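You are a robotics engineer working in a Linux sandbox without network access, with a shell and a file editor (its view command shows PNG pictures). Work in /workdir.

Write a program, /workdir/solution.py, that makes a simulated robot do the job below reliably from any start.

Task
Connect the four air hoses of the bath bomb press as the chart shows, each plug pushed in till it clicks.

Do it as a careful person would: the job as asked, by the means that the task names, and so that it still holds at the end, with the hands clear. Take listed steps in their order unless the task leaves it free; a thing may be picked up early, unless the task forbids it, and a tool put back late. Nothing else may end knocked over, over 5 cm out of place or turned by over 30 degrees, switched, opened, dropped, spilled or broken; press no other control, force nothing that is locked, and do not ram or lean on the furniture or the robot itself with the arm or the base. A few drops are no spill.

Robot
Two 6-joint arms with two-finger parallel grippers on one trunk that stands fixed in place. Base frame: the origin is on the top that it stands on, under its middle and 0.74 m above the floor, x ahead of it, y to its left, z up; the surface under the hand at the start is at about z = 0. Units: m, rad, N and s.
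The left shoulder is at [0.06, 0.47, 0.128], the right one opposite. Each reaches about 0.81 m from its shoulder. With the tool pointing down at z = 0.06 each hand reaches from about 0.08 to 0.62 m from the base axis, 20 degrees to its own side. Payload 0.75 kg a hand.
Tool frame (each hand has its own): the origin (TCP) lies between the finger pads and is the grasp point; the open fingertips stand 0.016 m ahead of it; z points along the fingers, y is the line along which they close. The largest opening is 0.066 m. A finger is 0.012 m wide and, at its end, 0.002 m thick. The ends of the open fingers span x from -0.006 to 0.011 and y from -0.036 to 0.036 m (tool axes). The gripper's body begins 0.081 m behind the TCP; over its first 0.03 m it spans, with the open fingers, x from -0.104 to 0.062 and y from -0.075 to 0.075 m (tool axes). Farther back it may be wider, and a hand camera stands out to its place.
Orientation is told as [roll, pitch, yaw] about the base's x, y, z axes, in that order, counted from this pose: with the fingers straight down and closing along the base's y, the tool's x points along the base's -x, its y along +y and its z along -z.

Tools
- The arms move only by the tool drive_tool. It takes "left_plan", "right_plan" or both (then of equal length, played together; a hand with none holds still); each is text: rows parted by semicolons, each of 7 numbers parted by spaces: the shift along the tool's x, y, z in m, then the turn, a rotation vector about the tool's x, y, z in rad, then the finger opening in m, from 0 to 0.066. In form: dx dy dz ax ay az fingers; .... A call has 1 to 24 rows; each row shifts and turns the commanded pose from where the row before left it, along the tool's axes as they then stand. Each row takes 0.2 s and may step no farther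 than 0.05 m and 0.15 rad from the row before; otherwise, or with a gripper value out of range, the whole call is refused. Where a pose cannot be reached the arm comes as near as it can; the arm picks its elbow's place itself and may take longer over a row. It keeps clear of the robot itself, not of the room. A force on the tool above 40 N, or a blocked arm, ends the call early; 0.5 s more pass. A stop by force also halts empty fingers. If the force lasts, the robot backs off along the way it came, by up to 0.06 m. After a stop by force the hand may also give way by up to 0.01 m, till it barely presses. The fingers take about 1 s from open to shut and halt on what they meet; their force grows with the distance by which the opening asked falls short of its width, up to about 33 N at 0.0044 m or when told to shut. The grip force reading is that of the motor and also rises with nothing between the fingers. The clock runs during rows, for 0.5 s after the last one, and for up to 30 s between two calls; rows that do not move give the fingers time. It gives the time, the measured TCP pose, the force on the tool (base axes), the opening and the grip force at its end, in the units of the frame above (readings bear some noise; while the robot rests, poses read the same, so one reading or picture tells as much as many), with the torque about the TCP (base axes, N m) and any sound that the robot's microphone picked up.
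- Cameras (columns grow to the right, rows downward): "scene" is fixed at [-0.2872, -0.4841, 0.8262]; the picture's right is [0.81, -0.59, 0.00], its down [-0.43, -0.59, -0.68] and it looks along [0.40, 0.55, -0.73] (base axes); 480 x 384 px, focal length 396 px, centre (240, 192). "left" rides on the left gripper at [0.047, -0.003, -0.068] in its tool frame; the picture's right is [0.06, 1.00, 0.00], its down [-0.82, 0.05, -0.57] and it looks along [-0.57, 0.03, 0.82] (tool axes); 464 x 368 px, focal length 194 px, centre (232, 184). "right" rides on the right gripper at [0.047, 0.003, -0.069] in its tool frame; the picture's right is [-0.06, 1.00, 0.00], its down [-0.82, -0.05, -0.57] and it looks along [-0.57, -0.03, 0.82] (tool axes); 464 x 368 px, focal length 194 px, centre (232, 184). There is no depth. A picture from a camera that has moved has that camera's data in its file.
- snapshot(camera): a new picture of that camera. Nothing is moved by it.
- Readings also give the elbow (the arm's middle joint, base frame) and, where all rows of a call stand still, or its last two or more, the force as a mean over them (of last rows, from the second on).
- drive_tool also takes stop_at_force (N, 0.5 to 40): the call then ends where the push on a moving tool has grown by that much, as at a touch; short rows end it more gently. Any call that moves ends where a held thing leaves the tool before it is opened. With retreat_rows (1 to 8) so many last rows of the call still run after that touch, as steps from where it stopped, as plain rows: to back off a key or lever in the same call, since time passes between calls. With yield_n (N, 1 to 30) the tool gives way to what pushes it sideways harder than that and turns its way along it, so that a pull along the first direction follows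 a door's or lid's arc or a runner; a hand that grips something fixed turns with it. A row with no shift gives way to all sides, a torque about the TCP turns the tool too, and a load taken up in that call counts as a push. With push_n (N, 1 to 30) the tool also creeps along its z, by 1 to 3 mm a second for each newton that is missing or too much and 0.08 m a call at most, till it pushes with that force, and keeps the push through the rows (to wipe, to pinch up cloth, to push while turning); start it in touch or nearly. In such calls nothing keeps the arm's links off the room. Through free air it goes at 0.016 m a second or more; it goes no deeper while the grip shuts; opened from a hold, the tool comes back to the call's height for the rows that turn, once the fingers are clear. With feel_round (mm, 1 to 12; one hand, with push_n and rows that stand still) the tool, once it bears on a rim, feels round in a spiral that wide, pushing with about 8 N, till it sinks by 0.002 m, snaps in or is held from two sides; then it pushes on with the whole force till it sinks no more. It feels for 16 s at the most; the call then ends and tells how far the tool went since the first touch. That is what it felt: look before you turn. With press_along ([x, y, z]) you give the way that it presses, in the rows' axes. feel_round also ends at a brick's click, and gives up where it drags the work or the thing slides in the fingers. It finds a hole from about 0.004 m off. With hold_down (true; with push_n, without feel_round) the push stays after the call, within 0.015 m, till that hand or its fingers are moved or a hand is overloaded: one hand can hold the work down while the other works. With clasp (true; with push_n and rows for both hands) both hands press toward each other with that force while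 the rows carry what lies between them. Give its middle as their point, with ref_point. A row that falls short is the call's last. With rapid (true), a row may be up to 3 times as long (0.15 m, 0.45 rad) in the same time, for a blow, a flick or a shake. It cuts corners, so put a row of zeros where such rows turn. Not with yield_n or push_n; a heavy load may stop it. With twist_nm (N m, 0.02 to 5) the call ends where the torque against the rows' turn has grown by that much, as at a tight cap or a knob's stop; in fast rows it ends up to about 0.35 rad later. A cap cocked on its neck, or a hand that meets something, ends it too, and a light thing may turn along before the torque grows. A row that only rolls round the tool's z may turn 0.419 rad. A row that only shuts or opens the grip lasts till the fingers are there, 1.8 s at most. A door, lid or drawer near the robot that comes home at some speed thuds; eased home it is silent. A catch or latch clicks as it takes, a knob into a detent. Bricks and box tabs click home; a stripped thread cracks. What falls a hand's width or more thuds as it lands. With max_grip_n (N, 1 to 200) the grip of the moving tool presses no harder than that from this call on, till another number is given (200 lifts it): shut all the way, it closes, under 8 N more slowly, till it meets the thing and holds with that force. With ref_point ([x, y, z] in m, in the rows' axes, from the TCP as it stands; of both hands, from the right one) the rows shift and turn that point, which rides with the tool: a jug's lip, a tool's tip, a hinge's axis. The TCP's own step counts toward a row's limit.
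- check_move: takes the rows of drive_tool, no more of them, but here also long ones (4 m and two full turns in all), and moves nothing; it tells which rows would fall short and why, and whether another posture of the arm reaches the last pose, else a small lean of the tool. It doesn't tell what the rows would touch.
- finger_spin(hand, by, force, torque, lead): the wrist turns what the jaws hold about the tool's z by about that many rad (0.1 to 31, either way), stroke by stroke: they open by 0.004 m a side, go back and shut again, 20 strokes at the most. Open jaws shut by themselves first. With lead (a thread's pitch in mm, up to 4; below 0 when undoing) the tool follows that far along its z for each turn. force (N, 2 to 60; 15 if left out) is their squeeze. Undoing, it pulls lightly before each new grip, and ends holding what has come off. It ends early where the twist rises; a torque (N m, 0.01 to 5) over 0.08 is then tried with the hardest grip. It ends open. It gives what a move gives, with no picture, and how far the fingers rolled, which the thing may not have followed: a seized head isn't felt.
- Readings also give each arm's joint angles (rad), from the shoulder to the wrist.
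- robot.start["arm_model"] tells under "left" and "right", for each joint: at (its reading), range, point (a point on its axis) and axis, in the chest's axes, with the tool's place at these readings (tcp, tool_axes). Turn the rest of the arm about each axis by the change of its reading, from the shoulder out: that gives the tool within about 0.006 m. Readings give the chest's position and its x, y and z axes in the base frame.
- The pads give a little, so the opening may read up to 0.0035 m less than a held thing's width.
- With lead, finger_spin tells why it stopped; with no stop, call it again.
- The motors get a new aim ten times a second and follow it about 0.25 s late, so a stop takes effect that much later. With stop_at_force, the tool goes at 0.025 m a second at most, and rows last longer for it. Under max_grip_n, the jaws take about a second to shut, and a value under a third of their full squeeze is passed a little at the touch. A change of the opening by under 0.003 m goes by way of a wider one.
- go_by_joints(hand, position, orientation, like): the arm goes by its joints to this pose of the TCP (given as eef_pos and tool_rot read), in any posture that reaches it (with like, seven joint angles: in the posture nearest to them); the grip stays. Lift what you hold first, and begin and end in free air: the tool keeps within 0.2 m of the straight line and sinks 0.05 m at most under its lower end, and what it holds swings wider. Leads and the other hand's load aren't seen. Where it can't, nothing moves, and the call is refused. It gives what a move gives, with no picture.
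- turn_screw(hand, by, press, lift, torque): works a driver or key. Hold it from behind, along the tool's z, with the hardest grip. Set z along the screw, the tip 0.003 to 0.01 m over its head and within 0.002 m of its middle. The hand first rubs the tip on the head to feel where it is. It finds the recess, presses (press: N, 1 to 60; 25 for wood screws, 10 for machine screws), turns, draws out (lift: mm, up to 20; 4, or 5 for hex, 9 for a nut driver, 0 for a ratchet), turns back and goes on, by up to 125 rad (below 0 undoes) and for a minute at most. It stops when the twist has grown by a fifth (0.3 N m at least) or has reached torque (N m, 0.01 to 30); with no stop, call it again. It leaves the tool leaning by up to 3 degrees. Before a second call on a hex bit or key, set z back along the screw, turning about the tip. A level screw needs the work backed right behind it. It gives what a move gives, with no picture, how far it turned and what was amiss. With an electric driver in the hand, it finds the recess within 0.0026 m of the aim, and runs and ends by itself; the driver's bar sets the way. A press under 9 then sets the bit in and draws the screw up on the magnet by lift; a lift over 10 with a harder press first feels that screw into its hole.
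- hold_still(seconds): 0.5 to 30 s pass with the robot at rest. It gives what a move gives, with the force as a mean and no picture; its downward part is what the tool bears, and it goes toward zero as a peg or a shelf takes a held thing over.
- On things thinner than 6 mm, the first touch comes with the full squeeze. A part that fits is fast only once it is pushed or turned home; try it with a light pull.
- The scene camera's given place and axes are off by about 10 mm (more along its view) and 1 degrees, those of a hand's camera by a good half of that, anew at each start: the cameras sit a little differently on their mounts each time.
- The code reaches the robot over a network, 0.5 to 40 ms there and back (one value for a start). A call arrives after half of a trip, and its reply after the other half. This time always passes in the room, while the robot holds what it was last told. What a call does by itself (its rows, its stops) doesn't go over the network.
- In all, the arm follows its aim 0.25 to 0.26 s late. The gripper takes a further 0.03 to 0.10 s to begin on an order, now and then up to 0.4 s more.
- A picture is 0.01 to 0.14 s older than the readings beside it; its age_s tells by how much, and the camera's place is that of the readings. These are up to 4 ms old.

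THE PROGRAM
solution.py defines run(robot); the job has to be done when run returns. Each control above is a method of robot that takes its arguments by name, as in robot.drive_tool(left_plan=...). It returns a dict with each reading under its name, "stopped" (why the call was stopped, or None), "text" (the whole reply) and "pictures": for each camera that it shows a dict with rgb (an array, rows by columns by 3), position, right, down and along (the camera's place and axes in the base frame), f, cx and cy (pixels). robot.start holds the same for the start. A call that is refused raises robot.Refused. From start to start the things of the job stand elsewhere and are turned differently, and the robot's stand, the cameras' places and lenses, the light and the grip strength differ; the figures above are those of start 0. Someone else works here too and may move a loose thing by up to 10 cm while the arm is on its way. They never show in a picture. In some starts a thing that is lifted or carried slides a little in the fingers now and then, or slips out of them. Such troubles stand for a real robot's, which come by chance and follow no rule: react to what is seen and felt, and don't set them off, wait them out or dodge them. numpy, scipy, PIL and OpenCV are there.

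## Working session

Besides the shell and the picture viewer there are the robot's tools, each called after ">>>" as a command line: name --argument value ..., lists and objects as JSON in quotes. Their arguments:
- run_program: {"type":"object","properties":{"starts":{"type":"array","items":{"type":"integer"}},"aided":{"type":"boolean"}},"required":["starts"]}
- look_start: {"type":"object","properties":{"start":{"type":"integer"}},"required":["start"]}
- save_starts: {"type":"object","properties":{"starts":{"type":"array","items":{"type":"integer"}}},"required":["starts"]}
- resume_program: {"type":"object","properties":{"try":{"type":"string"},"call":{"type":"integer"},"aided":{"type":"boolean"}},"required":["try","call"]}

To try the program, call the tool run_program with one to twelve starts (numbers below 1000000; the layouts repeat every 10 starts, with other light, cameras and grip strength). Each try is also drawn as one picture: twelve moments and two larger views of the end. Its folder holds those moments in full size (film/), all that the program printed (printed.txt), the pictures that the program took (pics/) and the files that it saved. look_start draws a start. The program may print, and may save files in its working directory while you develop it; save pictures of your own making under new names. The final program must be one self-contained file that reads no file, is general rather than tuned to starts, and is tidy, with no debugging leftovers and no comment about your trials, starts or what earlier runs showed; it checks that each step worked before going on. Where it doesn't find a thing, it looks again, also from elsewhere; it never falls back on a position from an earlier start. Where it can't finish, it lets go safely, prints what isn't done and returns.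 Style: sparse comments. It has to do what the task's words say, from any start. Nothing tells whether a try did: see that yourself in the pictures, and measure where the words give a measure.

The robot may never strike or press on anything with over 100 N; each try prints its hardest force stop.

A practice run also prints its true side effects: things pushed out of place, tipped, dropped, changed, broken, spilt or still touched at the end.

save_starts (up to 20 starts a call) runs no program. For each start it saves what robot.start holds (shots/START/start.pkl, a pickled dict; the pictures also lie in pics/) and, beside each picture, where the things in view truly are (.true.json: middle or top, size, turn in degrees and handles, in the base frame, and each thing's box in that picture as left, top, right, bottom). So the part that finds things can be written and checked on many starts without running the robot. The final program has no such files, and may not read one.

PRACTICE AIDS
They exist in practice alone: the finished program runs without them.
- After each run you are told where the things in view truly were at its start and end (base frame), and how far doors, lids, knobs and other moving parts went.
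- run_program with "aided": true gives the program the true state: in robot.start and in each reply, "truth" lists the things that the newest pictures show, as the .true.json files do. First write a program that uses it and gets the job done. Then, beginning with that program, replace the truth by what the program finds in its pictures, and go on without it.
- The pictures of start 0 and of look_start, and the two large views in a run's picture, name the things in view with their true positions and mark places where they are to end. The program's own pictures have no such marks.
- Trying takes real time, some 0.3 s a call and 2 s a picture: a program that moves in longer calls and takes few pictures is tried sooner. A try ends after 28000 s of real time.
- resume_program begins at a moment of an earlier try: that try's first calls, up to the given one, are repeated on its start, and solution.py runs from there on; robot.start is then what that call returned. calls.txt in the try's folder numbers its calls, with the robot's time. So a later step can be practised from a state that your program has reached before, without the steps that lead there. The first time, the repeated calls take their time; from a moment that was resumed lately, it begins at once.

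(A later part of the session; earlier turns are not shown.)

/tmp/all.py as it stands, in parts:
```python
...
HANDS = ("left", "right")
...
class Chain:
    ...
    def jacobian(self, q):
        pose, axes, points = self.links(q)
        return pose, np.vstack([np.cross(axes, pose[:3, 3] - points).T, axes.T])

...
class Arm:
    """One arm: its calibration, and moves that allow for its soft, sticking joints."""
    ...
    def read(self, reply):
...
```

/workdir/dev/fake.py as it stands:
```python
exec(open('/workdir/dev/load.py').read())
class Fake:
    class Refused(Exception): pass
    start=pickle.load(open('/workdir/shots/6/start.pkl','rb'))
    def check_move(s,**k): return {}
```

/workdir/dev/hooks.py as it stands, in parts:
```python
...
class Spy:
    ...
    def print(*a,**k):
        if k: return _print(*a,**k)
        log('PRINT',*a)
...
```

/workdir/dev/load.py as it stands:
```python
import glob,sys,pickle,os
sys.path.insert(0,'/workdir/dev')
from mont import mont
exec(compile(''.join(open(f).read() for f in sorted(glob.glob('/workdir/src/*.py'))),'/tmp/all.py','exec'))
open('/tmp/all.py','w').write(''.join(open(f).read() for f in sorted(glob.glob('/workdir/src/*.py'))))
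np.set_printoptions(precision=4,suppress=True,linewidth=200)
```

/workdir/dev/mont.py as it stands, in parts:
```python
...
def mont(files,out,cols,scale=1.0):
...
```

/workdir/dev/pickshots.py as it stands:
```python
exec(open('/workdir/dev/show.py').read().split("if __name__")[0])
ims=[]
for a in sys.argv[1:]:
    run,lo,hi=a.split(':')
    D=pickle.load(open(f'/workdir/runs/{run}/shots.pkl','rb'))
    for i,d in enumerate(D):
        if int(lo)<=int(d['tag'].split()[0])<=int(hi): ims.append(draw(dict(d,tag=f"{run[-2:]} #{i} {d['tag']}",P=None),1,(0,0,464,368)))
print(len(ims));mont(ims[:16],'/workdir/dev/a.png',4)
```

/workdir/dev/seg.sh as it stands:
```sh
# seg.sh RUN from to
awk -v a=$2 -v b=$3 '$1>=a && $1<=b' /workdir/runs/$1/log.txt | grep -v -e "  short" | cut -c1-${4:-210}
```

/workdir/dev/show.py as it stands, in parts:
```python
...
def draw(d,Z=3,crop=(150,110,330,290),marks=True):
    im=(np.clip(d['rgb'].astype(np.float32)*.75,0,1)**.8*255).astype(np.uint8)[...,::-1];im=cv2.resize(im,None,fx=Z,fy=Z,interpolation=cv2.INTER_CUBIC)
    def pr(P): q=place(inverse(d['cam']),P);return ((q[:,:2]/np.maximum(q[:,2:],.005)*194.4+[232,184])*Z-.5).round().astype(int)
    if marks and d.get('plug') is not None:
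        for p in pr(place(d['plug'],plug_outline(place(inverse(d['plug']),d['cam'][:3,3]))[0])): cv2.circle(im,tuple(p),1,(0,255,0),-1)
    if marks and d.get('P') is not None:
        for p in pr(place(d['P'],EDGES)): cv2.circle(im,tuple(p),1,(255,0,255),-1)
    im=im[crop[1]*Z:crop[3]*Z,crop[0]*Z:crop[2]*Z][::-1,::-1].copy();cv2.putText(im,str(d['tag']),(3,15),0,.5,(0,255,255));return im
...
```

View /workdir/dev/a.png

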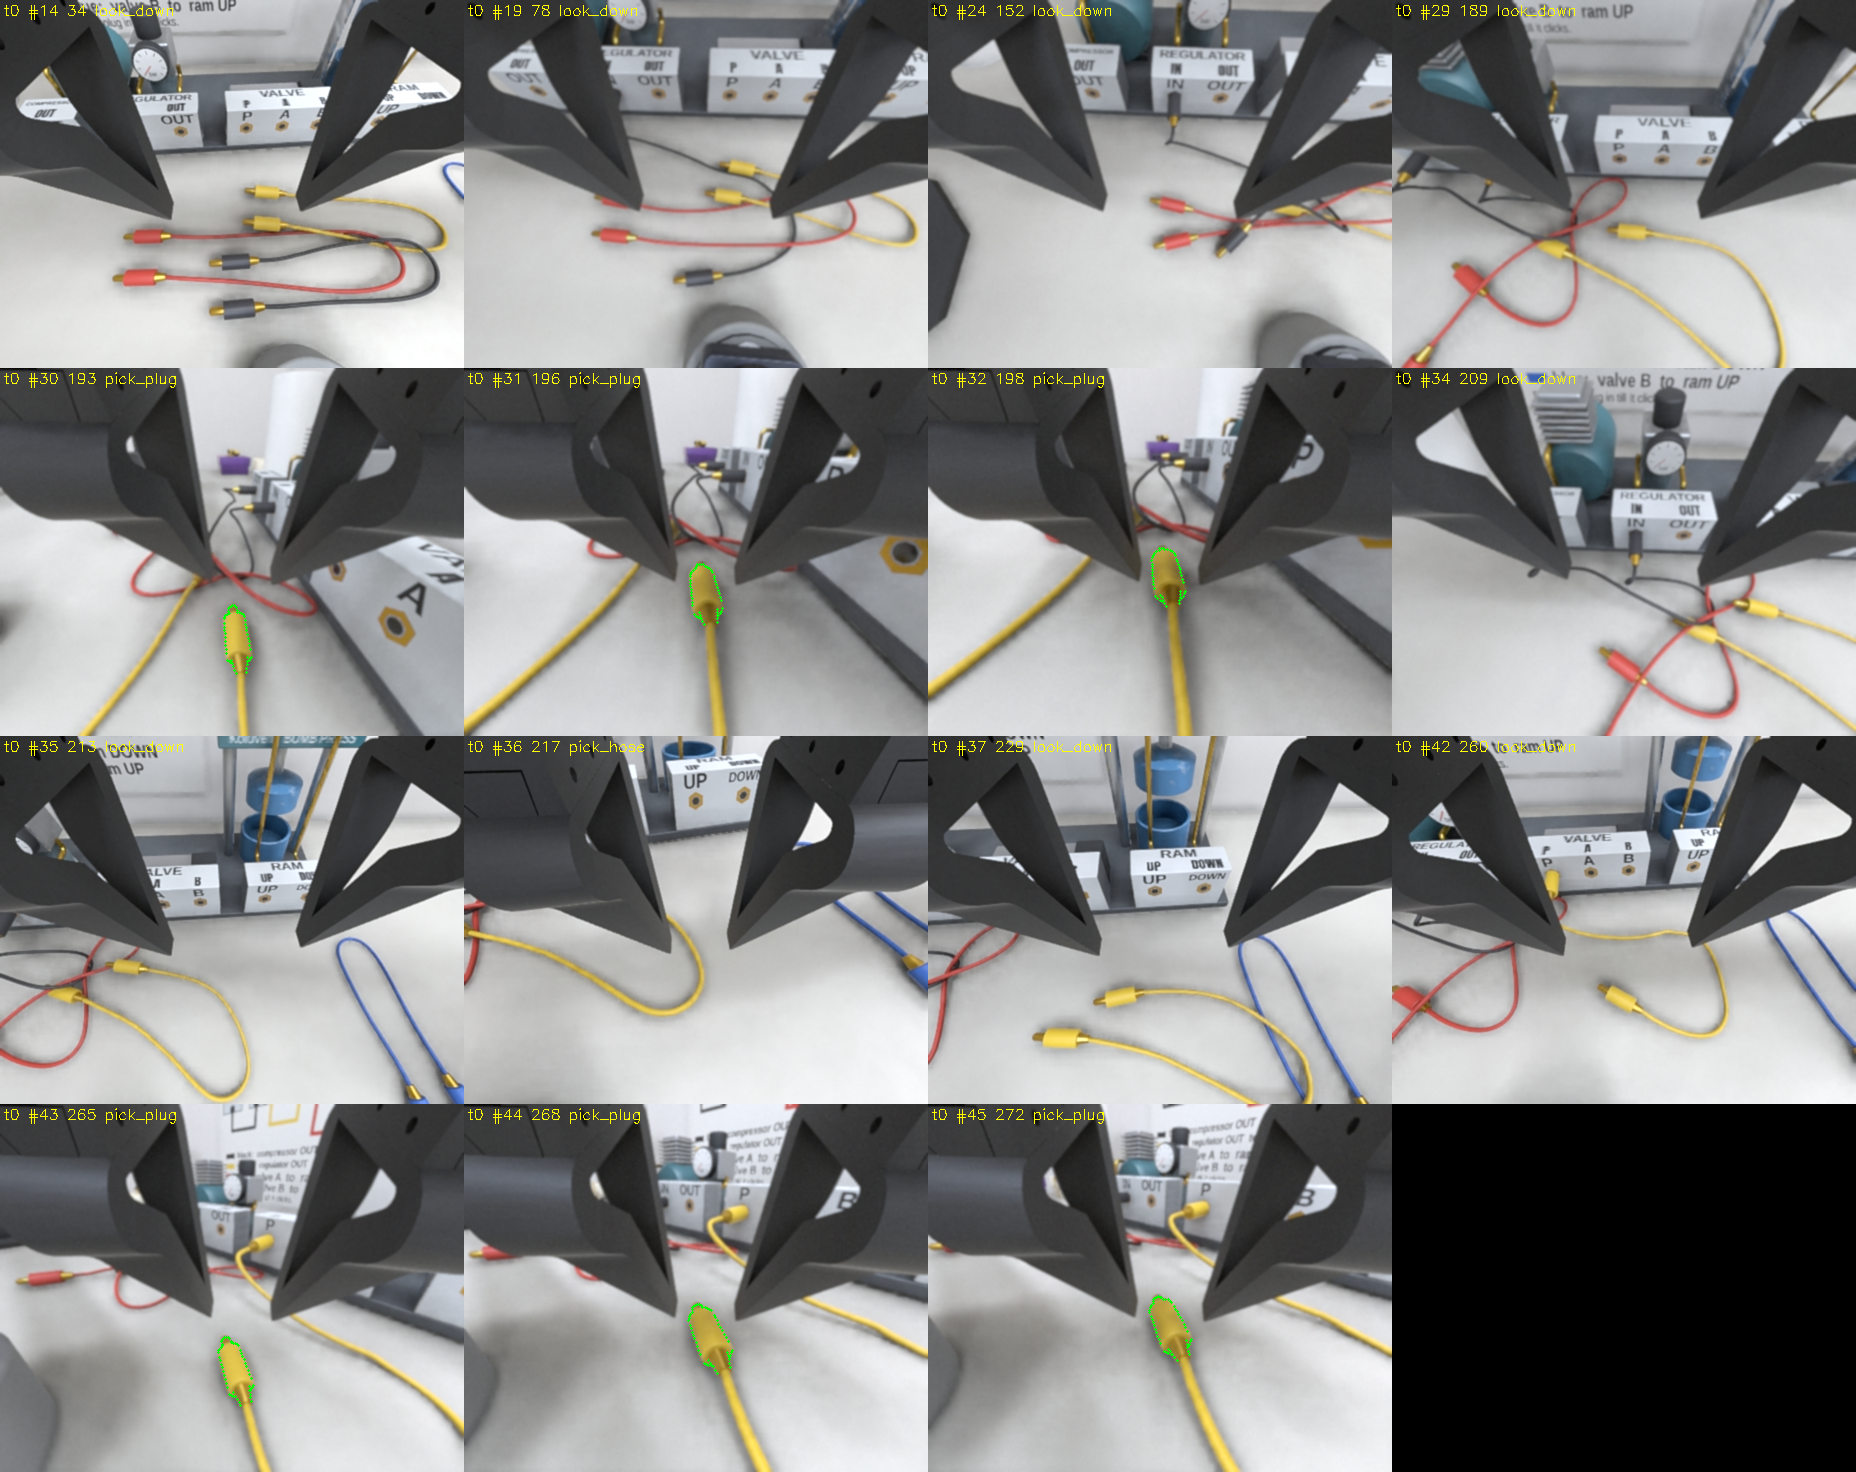

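```bash
cd /workdir && bash dev/seg.sh 020_start6 183 316 150 | grep -v -e creep -e bear -e "fit #" -e mouth -e port -e STOPPED| head -70; python3 dev/pickshots.py 020_start6:35:35 020_start6:120:120 020_start6:149:149 020_start6:183:200 020_start6:217:240 020_start6:273:304
```

```text
183 find #40 red ['1.00(132.0 183.0 7.4 y-173 p0.0)', '0.84(153.0 207.0 7.4 y128 p0.0)'] [(128, 184, 9, 27, 85), (148, 209, 8, -53, 90)]
183   pinned None 8 (132.0 183.0 7.4 y-173 p0.0)
183   pinned 4 18 (153.0 207.0 7.4 y128 p0.0)
183 DRAW OUT
186   pinned 4 18 (153.0 207.0 7.4 y128 p0.0)
189 take right (242.9 34.6 3.0 y72 p-0.0) 0 0 hose 0.0
191 pick None 0.0299 [1.2 1.1 3.1]
192 drawn True
196 find #43 red ['1.00(132.0 181.5 7.4 y-173 p0.0)', '0.93(153.0 205.5 7.4 y128 p0.0)'] [(128, 184, 9, 27, 85), (148, 209, 8, -53, 90)]
196   pinned None 8 (132.0 181.5 7.4 y-173 p0.0)
196   pinned None 4 (153.0 205.5 7.4 y128 p0.0)
199 choose ('right', '(153.0 205.5 7.4 y128 p0.0)', -30, 7)
199 take right (153.0 205.5 7.4 y128 p0.0) -30 32 plug 5.6
201   room 0.85 [0. 0.] 37.7
209 pick (x6.5 y-0.0 z15.3 tilt30.7 yaw0.0) 0.0136 [ 3.  14.8  4.9]
210     guarded 274.7 [[-4.2, -17.9, -1.5]]
210 PRINT red plug for ram DOWN: stopped in row 4 (right hand): the force on the tool changed by as much as was asked; the commanded pose now lies on 
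211     guarded 276.5 [[-3.5, -19.3, -2.0]]
211 PRINT red stuck: stopped in row 3 (right hand): the force on the tool changed by as much as was asked; the commanded pose now lies on the row's li
212 HEARD thud
217 find #47 red ['1.00(136.5 180.0 7.4 y-158 p0.0)', '1.00(148.5 216.0 7.4 y120 p0.0)'] [(131, 180, 8, 33, 88), (145, 219, 8, 124, 90)]
217   pinned None 7 (136.5 180.0 7.4 y-158 p0.0)
217   pinned 6 20 (148.5 216.0 7.4 y120 p0.0)
217 DRAW OUT
220   pinned 5 20 (148.5 216.0 7.4 y120 p0.0)
223 take right (226.6 34.5 3.0 y56 p-0.0) 0 0 hose 0.2
225 pick None 0.0296 [0.1 1.2 1.7]
226 drawn True
230 find #50 red ['1.00(135.0 178.5 7.4 y-150 p0.0)', '1.00(150.0 216.0 7.4 y120 p0.0)'] [(131, 180, 8, 33, 88), (145, 219, 8, 124, 90)]
230   pinned None 7 (135.0 178.5 7.4 y-150 p0.0)
230   pinned 6 12 (150.0 216.0 7.4 y120 p0.0)
230 DRAW OUT
233   pinned 5 23 (150.0 216.0 7.4 y120 p0.0)
236 take right (191.5 21.4 3.0 y12 p-0.0) 180 0 hose 0.0
239 pick None 0.0296 [0.4 0.8 3.5]
240 drawn True
245 find #53 red ['1.00(136.5 178.5 7.4 y-158 p0.0)', '1.00(150.0 214.5 7.4 y120 p0.0)'] [(131, 180, 8, 33, 88), (145, 219, 8, 124, 90)]
245   pinned None 7 (136.5 178.5 7.4 y-158 p0.0)
245   pinned 0 3 (150.0 214.5 7.4 y120 p0.0)
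245 DRAW OUT
248   pinned 5 23 (150.0 214.5 7.4 y120 p0.0)
251 take right (208.7 29.0 3.0 y36 p-0.0) 180 0 hose 0.0
254 pick None 0.0296 [0.9 1.2 2.7]
255 drawn True
260 find #56 red ['1.00(136.5 180.0 7.4 y-158 p0.0)', '1.00(150.0 214.5 7.4 y120 p0.0)'] [(131, 180, 8, 33, 88), (145, 219, 8, 124, 90)]
260   pinned None 7 (136.5 180.0 7.4 y-158 p0.0)
260   pinned 5 19 (150.0 214.5 7.4 y120 p0.0)
260 DRAW OUT
263   pinned 5 19 (150.0 214.5 7.4 y120 p0.0)
266 take right (236.9 49.2 3.0 y64 p-0.0) 0 0 hose 0.0
268 pick None 0.0296 [0.9 3.  3.2]
269 drawn True
273 find #59 red ['1.00(135.0 178.5 7.4 y-158 p0.0)', '1.00(150.0 214.5 7.4 y120 p0.0)'] [(131, 180, 8, 33, 88), (145, 219, 8, 124, 90)]
273   pinned None 7 (135.0 178.5 7.4 y-158 p0.0)
273   pinned 6 12 (150.0 214.5 7.4 y120 p0.0)
273 DRAW OUT
276   pinned 5 23 (150.0 214.5 7.4 y120 p0.0)
279 take right (240.9 77.8 3.0 y76 p-0.0) 0 0 hose 0.4
281   room 0.33 [ 0.  -1.3] 17.5
289 pick (x5.6 y2.2 z17.3 tilt0.7 yaw0.0) 0.0014 [ 1.9 -2.1 14.3]
290     guarded 399.8 [[-5.6, -17.2, -2.6]]
290 PRINT red stuck: stopped in row 5 (right hand): the force on the tool changed by as much as was asked; the commanded pose now lies on the row's li
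304 find #65 red ['1.00(145.5 156.0 7.4 y-158 p0.0)', '0.92(169.5 186.0 7.4 y120 p0.0)'] [(143, 160, 9, 39, 85), (164, 192, 8, 124, 90)]
304   pinned None 2 (145.5 156.0 7.4 y-158 p0.0)
304   pinned 2 15 (169.5 186.0 7.4 y120 p0.0)
304 DRAW OUT
307   pinned 1 16 (169.5 186.0 7.4 y120 p0.0)
310 take right (279.2 49.7 3.0 y84 p-0.0) 180 0 hose 0.2
312 pick None 0.0303 [0.6 1.4 2.2]
313 drawn True
20
```

View /workdir/dev/a.png

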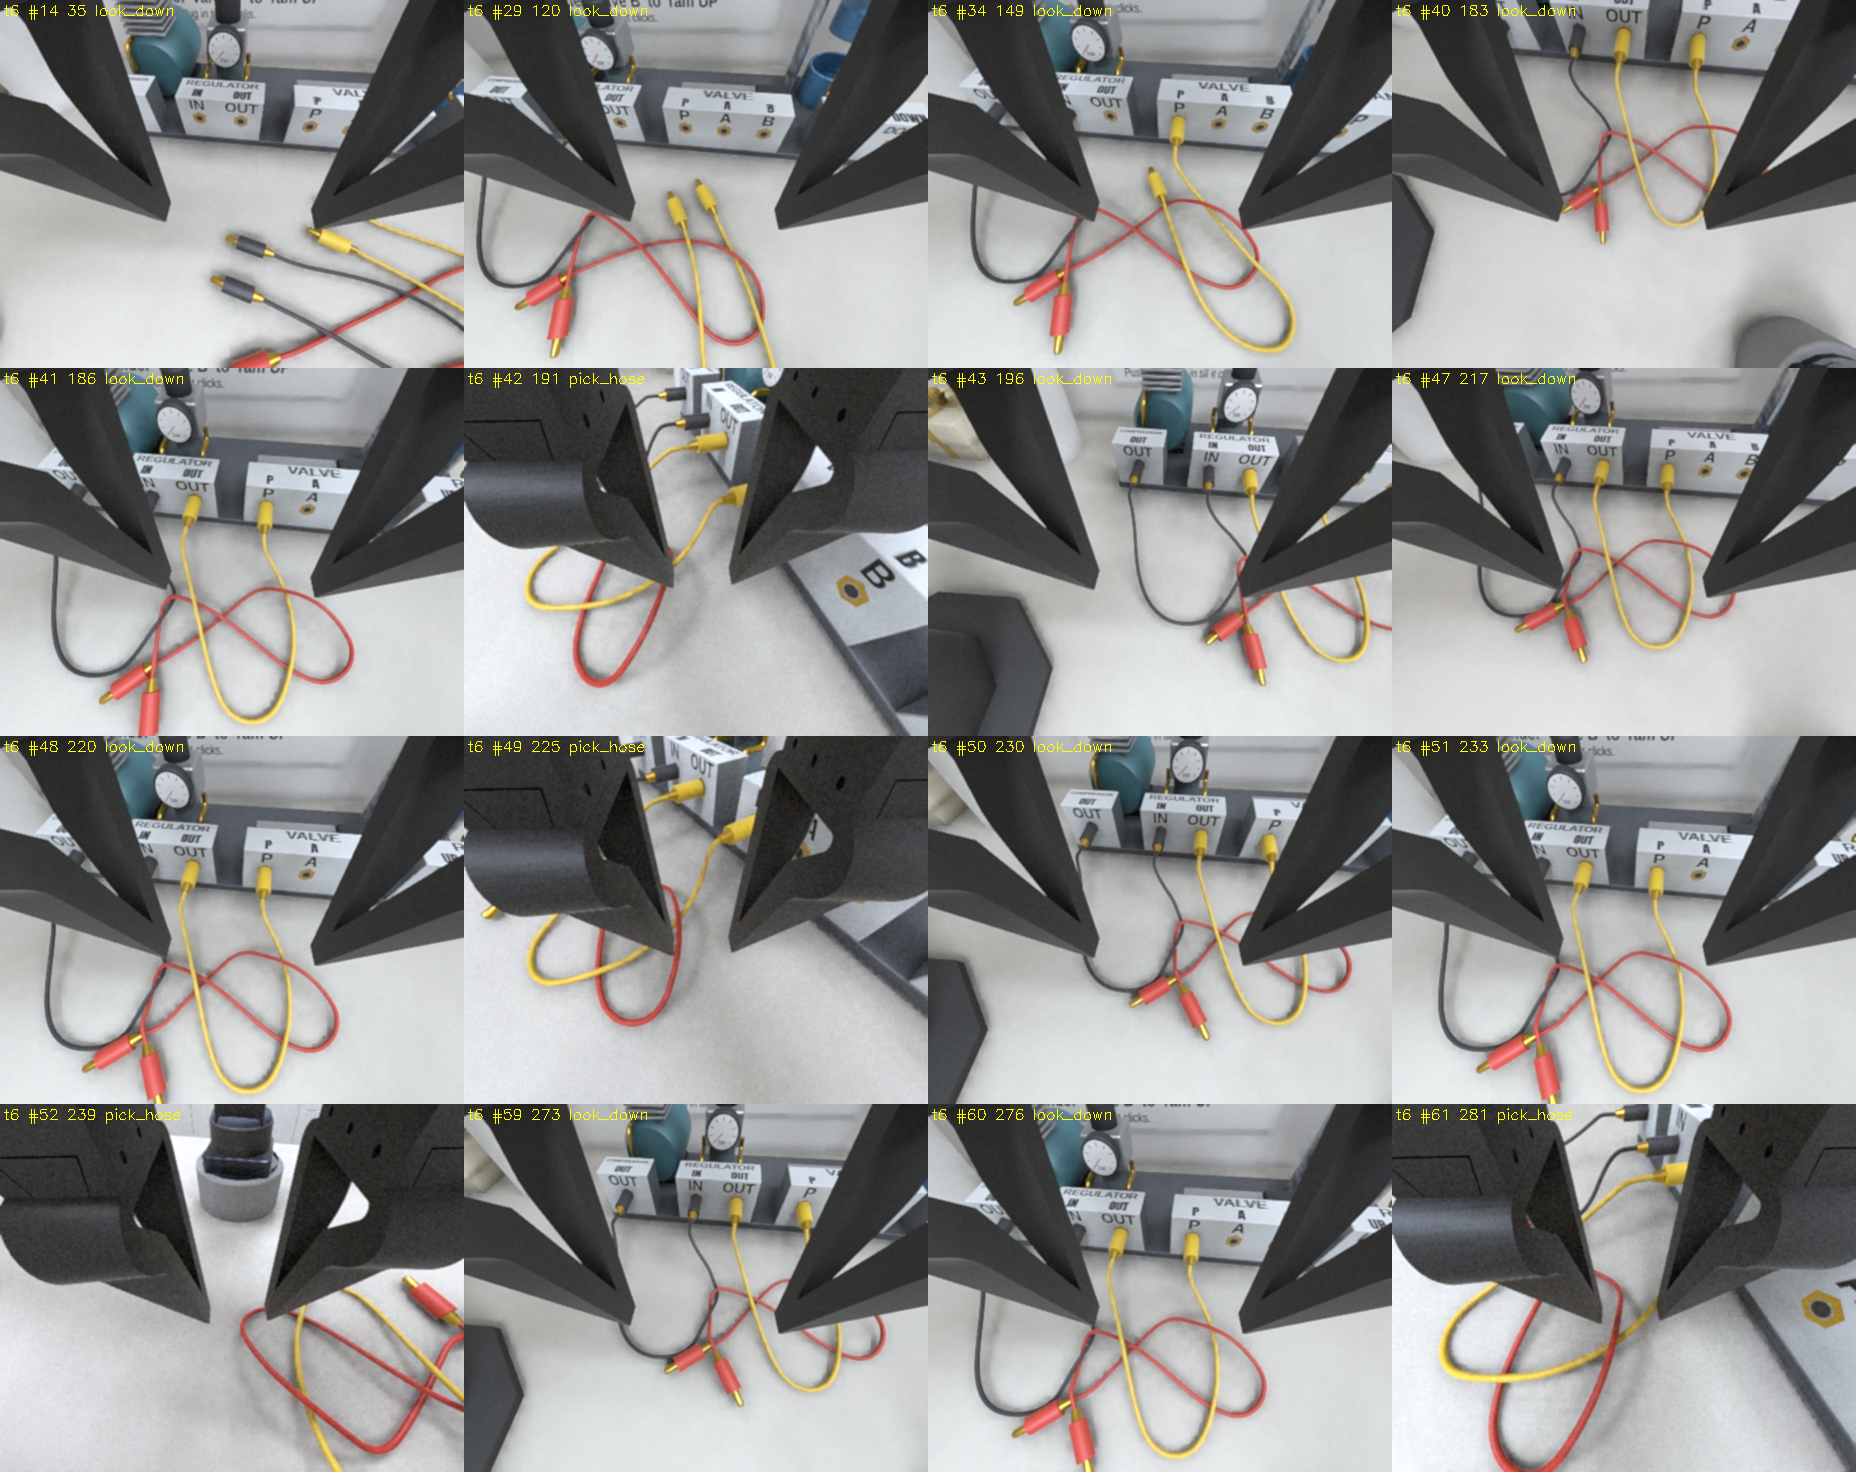

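```bash
cd /workdir && (bash dev/seg.sh 020_start6 695 730 170; bash dev/seg.sh 020_start9 167 200 170; bash dev/seg.sh 019_start23 100 122 170;  bash dev/seg.sh 019_start24 245 256 170) | grep -e "from (" -e PRINT -e "pick " -e " port " -e take -e pinned
cat > dev/fr.py <<'E'
exec(open('/workdir/dev/fake.py').read())
arms={h:Arm(Fake(),h) for h in HANDS}
rows=[]
for run in ('020_start0','020_start6','020_start3'):
    for h,name,aim,q,f in pickle.load(open(f'/workdir/runs/{run}/data.pkl','rb')):
        if name not in('follow','creep'): continue
        pose,J=arms[h].chain.jacobian(q)
        if pose[2,3]<.03 or name=='creep' and pose[0,3]>.22: continue
        A=np.linalg.inv(J.T)[:3]*Arm.STICTION*Arm.STIFFNESS
        rows.append((np.linalg.norm(np.abs(A).sum(1)),np.linalg.norm(f),np.linalg.norm(pose[:2,3]-arms[h].chain.points[0,:2])))
rows=np.array(rows)
for lo in (0,8,10,12,15,20,25,30,40):
    m=(rows[:,0]>=lo)&(rows[:,0]<{0:8,8:10,10:12,12:15,40:999}.get(lo,lo+5+5*(lo==30)))
    if m.any(): print(lo,m.sum(),'force p50/90/max',np.percentile(rows[m,1],[50,90,100]).round(1),'reach',rows[m,2].min().round(2),rows[m,2].max().round(2))
E
python3 dev/fr.py
python3 - <<'E'
exec(open('/workdir/dev/show.py').read().split("if __name__")[0])
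ims=[]
for run,lo,hi in (('020_start6',680,730),('020_start9',167,195),('019_start23',108,122),('019_start24',245,256)):
    for i,d in enumerate(pickle.load(open(f'/workdir/runs/{run}/shots.pkl','rb'))):
        if lo<=int(d['tag'].split()[0])<=hi and ('insert' in d['tag'] or run=='020_start9' and int(d['tag'].split()[0])<175): ims.append(draw(dict(d,tag=f"{run[-2:]} #{i} {d['tag']}"),2,(117,92,347,276)))
mont(ims[:8],'/workdir/dev/a.png',4)
E
```

```text
695 pick (x2.6 y-0.0 z12.0 tilt46.2 yaw0.0) 0.0136 [ 6.4 15.8 -0.1]
699   fit #144 (x3.0 y0.0 z10.3 tilt49.3 yaw0.2) from (x2.6 y-0.0 z12.0 tilt46.2 yaw0.0) (261.8 -132.5 45.0 y-4 p-3.1) 0.83 [(264, -128, 45, -180, 87), (309, 50, 45, -2, 
699   port None
699 PRINT red plug for ram DOWN: the port was not seen
702 PRINT red stuck: stopped in row 9 (right hand): the force on the tool changed by as much as was asked; the commanded pose now lies on the row's line, as far along as 
707   pinned None 5 (186.0 24.0 7.4 y135 p0.0)
709 take right (186.0 24.0 7.4 y135 p0.0) -30 32 plug 6.2
720 pick (x1.3 y0.0 z20.2 tilt55.4 yaw0.0) 0.0133 [ 0.5 -1.   2.8]
724   fit #149 (x-2.9 y-0.1 z21.5 tilt47.6 yaw-0.1) from (x1.3 y0.0 z20.2 tilt55.4 yaw0.0) (266.3 -130.8 45.6 y-4 p7.7) 0.79 [(270, -127, 46, 101, 99), (309, 50, 45, -3, 
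724   fit #149 (x-2.0 y-0.0 z19.2 tilt49.7 yaw-0.4) from (x1.3 y0.0 z20.2 tilt55.4 yaw0.0) (263.9 -130.6 46.1 y-5 p5.7) 0.71 [(270, -127, 46, 101, 99), (309, 50, 45, -3, 
724   fit #149 (x4.1 y-0.1 z15.4 tilt76.4 yaw-0.0) from (x1.3 y0.0 z20.2 tilt55.4 yaw0.0) (257.3 -130.1 43.3 y-4 p-21.0) 0.21 [(270, -127, 46, 101, 99), (309, 50, 45, -3,
724   fit #149 (x0.2 y-0.2 z23.3 tilt65.6 yaw-1.2) from (x1.3 y0.0 z20.2 tilt55.4 yaw0.0) (266.0 -130.8 42.0 y-5 p-10.3) 0.27 [(270, -127, 46, 101, 99), (309, 50, 45, -3,
724   fit #149 (x-3.5 y-0.3 z22.7 tilt46.3 yaw0.6) from (x1.3 y0.0 z20.2 tilt55.4 yaw0.0) (267.6 -131.1 45.4 y-4 p9.1) 0.62 [(270, -127, 46, 101, 99), (309, 50, 45, -3, 9
724   fit #149 (x-3.9 y-0.2 z23.0 tilt46.9 yaw-0.0) from (x1.3 y0.0 z20.2 tilt55.4 yaw0.0) (268.1 -131.0 45.5 y-4 p8.5) 0.81 [(270, -127, 46, 101, 99), (309, 50, 45, -3, 
724   fit #149 (x5.5 y-0.1 z10.6 tilt69.8 yaw-1.7) from (x1.3 y0.0 z20.2 tilt55.4 yaw0.0) (252.6 -129.8 44.8 y-6 p-14.5) 0.42 [(270, -127, 46, 101, 99), (309, 50, 45, -3,
724   fit #149 (x-0.6 y-0.1 z15.5 tilt53.6 yaw-0.1) from (x1.3 y0.0 z20.2 tilt55.4 yaw0.0) (260.1 -130.3 47.1 y-4 p1.7) 0.69 [(270, -127, 46, 101, 99), (309, 50, 45, -3, 
724   fit #149 (x6.4 y-1.7 z14.7 tilt50.5 yaw-1.5) from (x1.3 y0.0 z20.2 tilt55.4 yaw0.0) (255.3 -131.6 41.8 y-6 p4.9) 0.31 [(270, -127, 46, 101, 99), (309, 50, 45, -3, 9
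724   fit #149 (x1.3 y-0.6 z22.6 tilt67.2 yaw-2.3) from (x1.3 y0.0 z20.2 tilt55.4 yaw0.0) (264.8 -131.2 41.4 y-6 p-11.9) 0.33 [(270, -127, 46, 101, 99), (309, 50, 45, -3,
724   fit #149 (x-4.2 y-0.3 z23.6 tilt46.4 yaw0.1) from (x1.3 y0.0 z20.2 tilt55.4 yaw0.0) (268.7 -131.1 45.4 y-4 p9.0) 0.77 [(270, -127, 46, 101, 99), (309, 50, 45, -3, 9
724   fit #149 (x-3.9 y-0.2 z23.0 tilt46.9 yaw-0.1) from (x1.3 y0.0 z20.2 tilt55.4 yaw0.0) (268.1 -131.0 45.5 y-4 p8.5) 0.75 [(270, -127, 46, 101, 99), (309, 50, 45, -3, 
724   fit #149 (x-1.2 y0.1 z22.0 tilt72.5 yaw-0.8) from (x1.3 y0.0 z20.2 tilt55.4 yaw0.0) (265.8 -130.5 43.9 y-5 p-17.2) 0.23 [(270, -127, 46, 101, 99), (309, 50, 45, -3,
724   fit #149 (x-3.8 y-0.3 z23.2 tilt46.4 yaw0.4) from (x1.3 y0.0 z20.2 tilt55.4 yaw0.0) (268.2 -131.1 45.4 y-4 p9.0) 0.71 [(270, -127, 46, 101, 99), (309, 50, 45, -3, 9
724   fit #149 (x-3.6 y-0.2 z22.7 tilt47.6 yaw-0.6) from (x1.3 y0.0 z20.2 tilt55.4 yaw0.0) (267.7 -131.0 45.5 y-5 p7.7) 0.71 [(270, -127, 46, 101, 99), (309, 50, 45, -3, 
724   fit #149 (x-0.5 y-1.6 z26.2 tilt68.9 yaw-0.8) from (x1.3 y0.0 z20.2 tilt55.4 yaw0.0) (268.7 -132.4 40.9 y-5 p-13.5) 0.35 [(270, -127, 46, 101, 99), (309, 50, 45, -3
724   fit #149 (x-4.2 y-0.3 z23.6 tilt46.4 yaw0.1) from (x1.3 y0.0 z20.2 tilt55.4 yaw0.0) (268.7 -131.1 45.4 y-4 p9.0) 0.77 [(270, -127, 46, 101, 99), (309, 50, 45, -3, 9
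724   fit #149 (x-3.6 y-0.2 z22.5 tilt47.2 yaw-0.3) from (x1.3 y0.0 z20.2 tilt55.4 yaw0.0) (267.5 -131.0 45.6 y-4 p8.2) 0.77 [(270, -127, 46, 101, 99), (309, 50, 45, -3, 
724   fit #149 (x-7.6 y0.2 z33.1 tilt76.3 yaw-0.6) from (x1.3 y0.0 z20.2 tilt55.4 yaw0.0) (278.5 -131.3 42.9 y-5 p-20.9) 0.35 [(270, -127, 46, 101, 99), (309, 50, 45, -3,
724   port None
724 PRINT red plug for ram DOWN: the port was not seen
167   pinned None 10 (64.5 70.5 7.4 y82 p0.0)
167   pinned None 18 (105.0 69.0 7.4 y82 p0.0)
177 take right (105.0 69.0 7.4 y82 p0.0) -20 25 plug 4.0
188 pick (x4.0 y0.0 z13.2 tilt25.3 yaw0.0) 0.0137 [-0.5 -9.2  2. ]
192   fit #38 (x2.9 y-0.2 z14.4 tilt21.0 yaw-0.0) from (x4.0 y0.0 z13.2 tilt25.3 yaw0.0) (235.6 -147.1 43.0 y-2 p4.3) 0.89 [(63, 75, 8, 85, 90), (232, -147, 43, 17, 94)]
192   port [ 0.9 -0.1 -0.2]
192 PRINT red plug for ram DOWN: the plug sits badly in the fingers
102 take right (102.0 -226.5 7.4 y150 p0.0) -10 32 plug 5.0
110 pick (x2.6 y0.0 z13.5 tilt33.6 yaw0.0) 0.0137 [3.  2.6 1.5]
114   fit #28 (x2.7 y-0.1 z17.5 tilt22.8 yaw-0.6) from (x2.6 y0.0 z13.5 tilt33.6 yaw0.0) (260.4 -101.6 38.7 y4 p10.4) 0.67 [(73, -268, 8, -173, 90), (261, -105, 38, 19, 1
114   fit #28 (x5.1 y-0.0 z18.1 tilt7.7 yaw-0.4) from (x2.6 y0.0 z13.5 tilt33.6 yaw0.0) (258.8 -101.7 36.9 y4 p25.5) 0.89 [(73, -268, 8, -173, 90), (261, -105, 38, 19, 12
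114   fit #28 (x4.9 y-0.1 z19.5 tilt9.6 yaw-0.6) from (x2.6 y0.0 z13.5 tilt33.6 yaw0.0) (259.7 -101.7 35.8 y4 p23.7) 0.71 [(73, -268, 8, -173, 90), (261, -105, 38, 19, 12
114   fit #28 (x5.5 y-0.1 z20.2 tilt20.8 yaw-1.0) from (x2.6 y0.0 z13.5 tilt33.6 yaw0.0) (259.6 -101.7 34.9 y4 p12.5) 0.71 [(73, -268, 8, -173, 90), (261, -105, 38, 19, 1
114   fit #28 (x3.7 y-0.1 z20.4 tilt-0.1 yaw-0.2) from (x2.6 y0.0 z13.5 tilt33.6 yaw0.0) (261.2 -101.6 35.7 y4 p33.4) 0.82 [(73, -268, 8, -173, 90), (261, -105, 38, 19, 1
114   fit #28 (x0.9 y-0.3 z21.3 tilt15.4 yaw-0.4) from (x2.6 y0.0 z13.5 tilt33.6 yaw0.0) (264.0 -101.5 36.5 y4 p17.8) 0.77 [(73, -268, 8, -173, 90), (261, -105, 38, 19, 1
114   fit #28 (x1.0 y-0.2 z20.4 tilt20.1 yaw-0.5) from (x2.6 y0.0 z13.5 tilt33.6 yaw0.0) (263.4 -101.5 37.1 y4 p13.1) 0.67 [(73, -268, 8, -173, 90), (261, -105, 38, 19, 1
114   fit #28 (x5.0 y-0.0 z18.0 tilt8.4 yaw-0.4) from (x2.6 y0.0 z13.5 tilt33.6 yaw0.0) (258.8 -101.7 37.0 y4 p24.8) 0.87 [(73, -268, 8, -173, 90), (261, -105, 38, 19, 12
114   fit #28 (x1.7 y-0.2 z20.8 tilt13.6 yaw-0.6) from (x2.6 y0.0 z13.5 tilt33.6 yaw0.0) (263.1 -101.5 36.5 y4 p19.7) 0.74 [(73, -268, 8, -173, 90), (261, -105, 38, 19, 1
114   fit #28 (x0.8 y-0.2 z21.0 tilt18.7 yaw-0.7) from (x2.6 y0.0 z13.5 tilt33.6 yaw0.0) (263.9 -101.4 36.7 y4 p14.5) 0.69 [(73, -268, 8, -173, 90), (261, -105, 38, 19, 1
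114   fit #28 (x-1.0 y-0.1 z20.2 tilt11.5 yaw-0.5) from (x2.6 y0.0 z13.5 tilt33.6 yaw0.0) (265.0 -101.3 38.5 y4 p21.8) 0.55 [(73, -268, 8, -173, 90), (261, -105, 38, 19, 
114   fit #28 (x-0.7 y-0.2 z21.5 tilt25.8 yaw-0.7) from (x2.6 y0.0 z13.5 tilt33.6 yaw0.0) (265.5 -101.3 37.2 y4 p7.5) 0.69 [(73, -268, 8, -173, 90), (261, -105, 38, 19, 1
114   fit #28 (x0.6 y-0.4 z15.4 tilt39.6 yaw0.2) from (x2.6 y0.0 z13.5 tilt33.6 yaw0.0) (261.0 -101.9 41.6 y5 p-6.4) 0.62 [(73, -268, 8, -173, 90), (261, -105, 38, 19, 12
114   fit #28 (x1.1 y-0.2 z21.2 tilt14.5 yaw-0.4) from (x2.6 y0.0 z13.5 tilt33.6 yaw0.0) (263.8 -101.5 36.4 y4 p18.7) 0.73 [(73, -268, 8, -173, 90), (261, -105, 38, 19, 1
114   fit #28 (x0.5 y-0.2 z21.2 tilt20.0 yaw-1.1) from (x2.6 y0.0 z13.5 tilt33.6 yaw0.0) (264.3 -101.4 36.8 y3 p13.2) 0.69 [(73, -268, 8, -173, 90), (261, -105, 38, 19, 1
114   fit #28 (x-1.4 y-0.2 z21.4 tilt29.5 yaw-0.8) from (x2.6 y0.0 z13.5 tilt33.6 yaw0.0) (266.0 -101.3 37.6 y4 p3.7) 0.63 [(73, -268, 8, -173, 90), (261, -105, 38, 19, 1
114   fit #28 (x-5.3 y-0.1 z19.4 tilt-1.3 yaw0.6) from (x2.6 y0.0 z13.5 tilt33.6 yaw0.0) (268.2 -101.0 41.5 y5 p34.6) 0.42 [(73, -268, 8, -173, 90), (261, -105, 38, 19, 1
114   fit #28 (x-5.7 y-0.3 z22.0 tilt25.4 yaw-0.5) from (x2.6 y0.0 z13.5 tilt33.6 yaw0.0) (269.9 -101.0 39.6 y4 p7.9) 0.45 [(73, -268, 8, -173, 90), (261, -105, 38, 19, 1
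114   fit #28 (x-4.4 y0.3 z17.1 tilt54.0 yaw-0.7) from (x2.6 y0.0 z13.5 tilt33.6 yaw0.0) (266.1 -100.7 42.9 y4 p-20.8) 0.56 [(73, -268, 8, -173, 90), (261, -105, 38, 19, 
114   port [ 0.   0.1 -0.5]
114 PRINT blue plug for ram UP: the plug sits badly in the fingers
247 pick (x4.4 y0.0 z12.4 tilt24.9 yaw0.0) 0.0134 [1.  0.4 1.3]
250   fit #48 (x1.3 y-0.1 z9.3 tilt21.9 yaw-0.0) from (x4.4 y0.0 z12.4 tilt24.9 yaw0.0) (269.9 -176.8 46.9 y-4 p2.9) 0.78 [(74, -366, 8, -151, 90), (267, -178, 48, 3, 95)
250   fit #48 (x11.0 y-0.1 z5.6 tilt21.2 yaw-0.2) from (x4.4 y0.0 z12.4 tilt24.9 yaw0.0) (259.5 -176.2 46.1 y-4 p3.6) 0.34 [(74, -366, 8, -151, 90), (267, -178, 48, 3, 95
250   fit #48 (x12.6 y-0.1 z5.0 tilt21.8 yaw-0.2) from (x4.4 y0.0 z12.4 tilt24.9 yaw0.0) (257.9 -176.1 45.9 y-4 p3.1) 0.30 [(74, -366, 8, -151, 90), (267, -178, 48, 3, 95
250   fit #48 (x15.1 y-0.1 z4.6 tilt21.0 yaw-0.2) from (x4.4 y0.0 z12.4 tilt24.9 yaw0.0) (255.4 -176.0 45.3 y-4 p3.8) 0.26 [(74, -366, 8, -151, 90), (267, -178, 48, 3, 95
250   fit #48 (x1.2 y-0.1 z8.7 tilt19.4 yaw0.0) from (x4.4 y0.0 z12.4 tilt24.9 yaw0.0) (269.7 -176.8 47.4 y-4 p5.5) 0.90 [(74, -366, 8, -151, 90), (267, -178, 48, 3, 95)]
250   fit #48 (x1.8 y-0.1 z8.7 tilt23.6 yaw-0.0) from (x4.4 y0.0 z12.4 tilt24.9 yaw0.0) (269.2 -176.8 47.1 y-4 p1.2) 0.78 [(74, -366, 8, -151, 90), (267, -178, 48, 3, 95)
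250   fit #48 (x3.1 y-0.1 z8.6 tilt27.6 yaw-0.1) from (x4.4 y0.0 z12.4 tilt24.9 yaw0.0) (267.9 -176.7 46.7 y-4 p-2.8) 0.65 [(74, -366, 8, -151, 90), (267, -178, 48, 3, 95
250   fit #48 (x4.1 y-0.1 z7.8 tilt22.9 yaw0.0) from (x4.4 y0.0 z12.4 tilt24.9 yaw0.0) (266.7 -176.6 47.0 y-4 p1.9) 0.41 [(74, -366, 8, -151, 90), (267, -178, 48, 3, 95)]
250   fit #48 (x2.3 y-0.1 z8.8 tilt26.0 yaw-0.1) from (x4.4 y0.0 z12.4 tilt24.9 yaw0.0) (268.8 -176.8 46.8 y-4 p-1.1) 0.73 [(74, -366, 8, -151, 90), (267, -178, 48, 3, 95
250   fit #48 (x3.8 y-0.1 z8.5 tilt29.8 yaw-0.2) from (x4.4 y0.0 z12.4 tilt24.9 yaw0.0) (267.2 -176.7 46.5 y-4 p-5.0) 0.63 [(74, -366, 8, -151, 90), (267, -178, 48, 3, 95
250   fit #48 (x1.0 y-0.1 z8.7 tilt18.9 yaw-0.0) from (x4.4 y0.0 z12.4 tilt24.9 yaw0.0) (269.9 -176.8 47.4 y-4 p5.9) 0.90 [(74, -366, 8, -151, 90), (267, -178, 48, 3, 95)
250   fit #48 (x1.0 y-0.1 z8.7 tilt19.0 yaw-0.0) from (x4.4 y0.0 z12.4 tilt24.9 yaw0.0) (269.9 -176.8 47.5 y-4 p5.9) 0.90 [(74, -366, 8, -151, 90), (267, -178, 48, 3, 95)
250   fit #48 (x1.4 y-0.1 z8.8 tilt22.3 yaw-0.0) from (x4.4 y0.0 z12.4 tilt24.9 yaw0.0) (269.6 -176.8 47.2 y-4 p2.6) 0.78 [(74, -366, 8, -151, 90), (267, -178, 48, 3, 95)
250   fit #48 (x1.0 y-0.1 z8.7 tilt19.0 yaw0.0) from (x4.4 y0.0 z12.4 tilt24.9 yaw0.0) (269.8 -176.8 47.5 y-4 p5.8) 0.90 [(74, -366, 8, -151, 90), (267, -178, 48, 3, 95)]
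250   fit #48 (x1.1 y-0.1 z8.8 tilt19.5 yaw-0.0) from (x4.4 y0.0 z12.4 tilt24.9 yaw0.0) (269.9 -176.8 47.4 y-4 p5.4) 0.94 [(74, -366, 8, -151, 90), (267, -178, 48, 3, 95)
250   fit #48 (x1.8 y-0.1 z8.9 tilt24.6 yaw-0.1) from (x4.4 y0.0 z12.4 tilt24.9 yaw0.0) (269.3 -176.8 46.9 y-4 p0.2) 0.75 [(74, -366, 8, -151, 90), (267, -178, 48, 3, 95)
250   fit #48 (x1.0 y-0.1 z8.8 tilt18.9 yaw-0.0) from (x4.4 y0.0 z12.4 tilt24.9 yaw0.0) (270.0 -176.8 47.4 y-4 p5.9) 0.90 [(74, -366, 8, -151, 90), (267, -178, 48, 3, 95)
250   fit #48 (x0.9 y-0.1 z8.8 tilt18.9 yaw-0.0) from (x4.4 y0.0 z12.4 tilt24.9 yaw0.0) (270.0 -176.8 47.4 y-4 p6.0) 0.90 [(74, -366, 8, -151, 90), (267, -178, 48, 3, 95)
250   fit #48 (x0.4 y-0.1 z9.2 tilt19.9 yaw0.1) from (x4.4 y0.0 z12.4 tilt24.9 yaw0.0) (270.6 -176.9 47.3 y-4 p5.0) 0.92 [(74, -366, 8, -151, 90), (267, -178, 48, 3, 95)]
250   port [ 0.4 -0.  -0.2]
250 PRINT blue plug for ram UP: the plug sits badly in the fingers
10 21 force p50/90/max [3.7 7.  7.9] reach 0.25 0.39
12 382 force p50/90/max [ 4.9  8.9 20.2] reach 0.17 0.53
15 51 force p50/90/max [ 4.8 12.7 14.4] reach 0.16 0.54
20 9 force p50/90/max [12.8 16.2 16.5] reach 0.52 0.59
25 7 force p50/90/max [ 5.7 14.5 14.8] reach 0.49 0.59
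30 13 force p50/90/max [ 4.8 17.1 18.7] reach 0.53 0.69
40 3 force p50/90/max [12.1 20.1 22.1] reach 0.53 0.59
```

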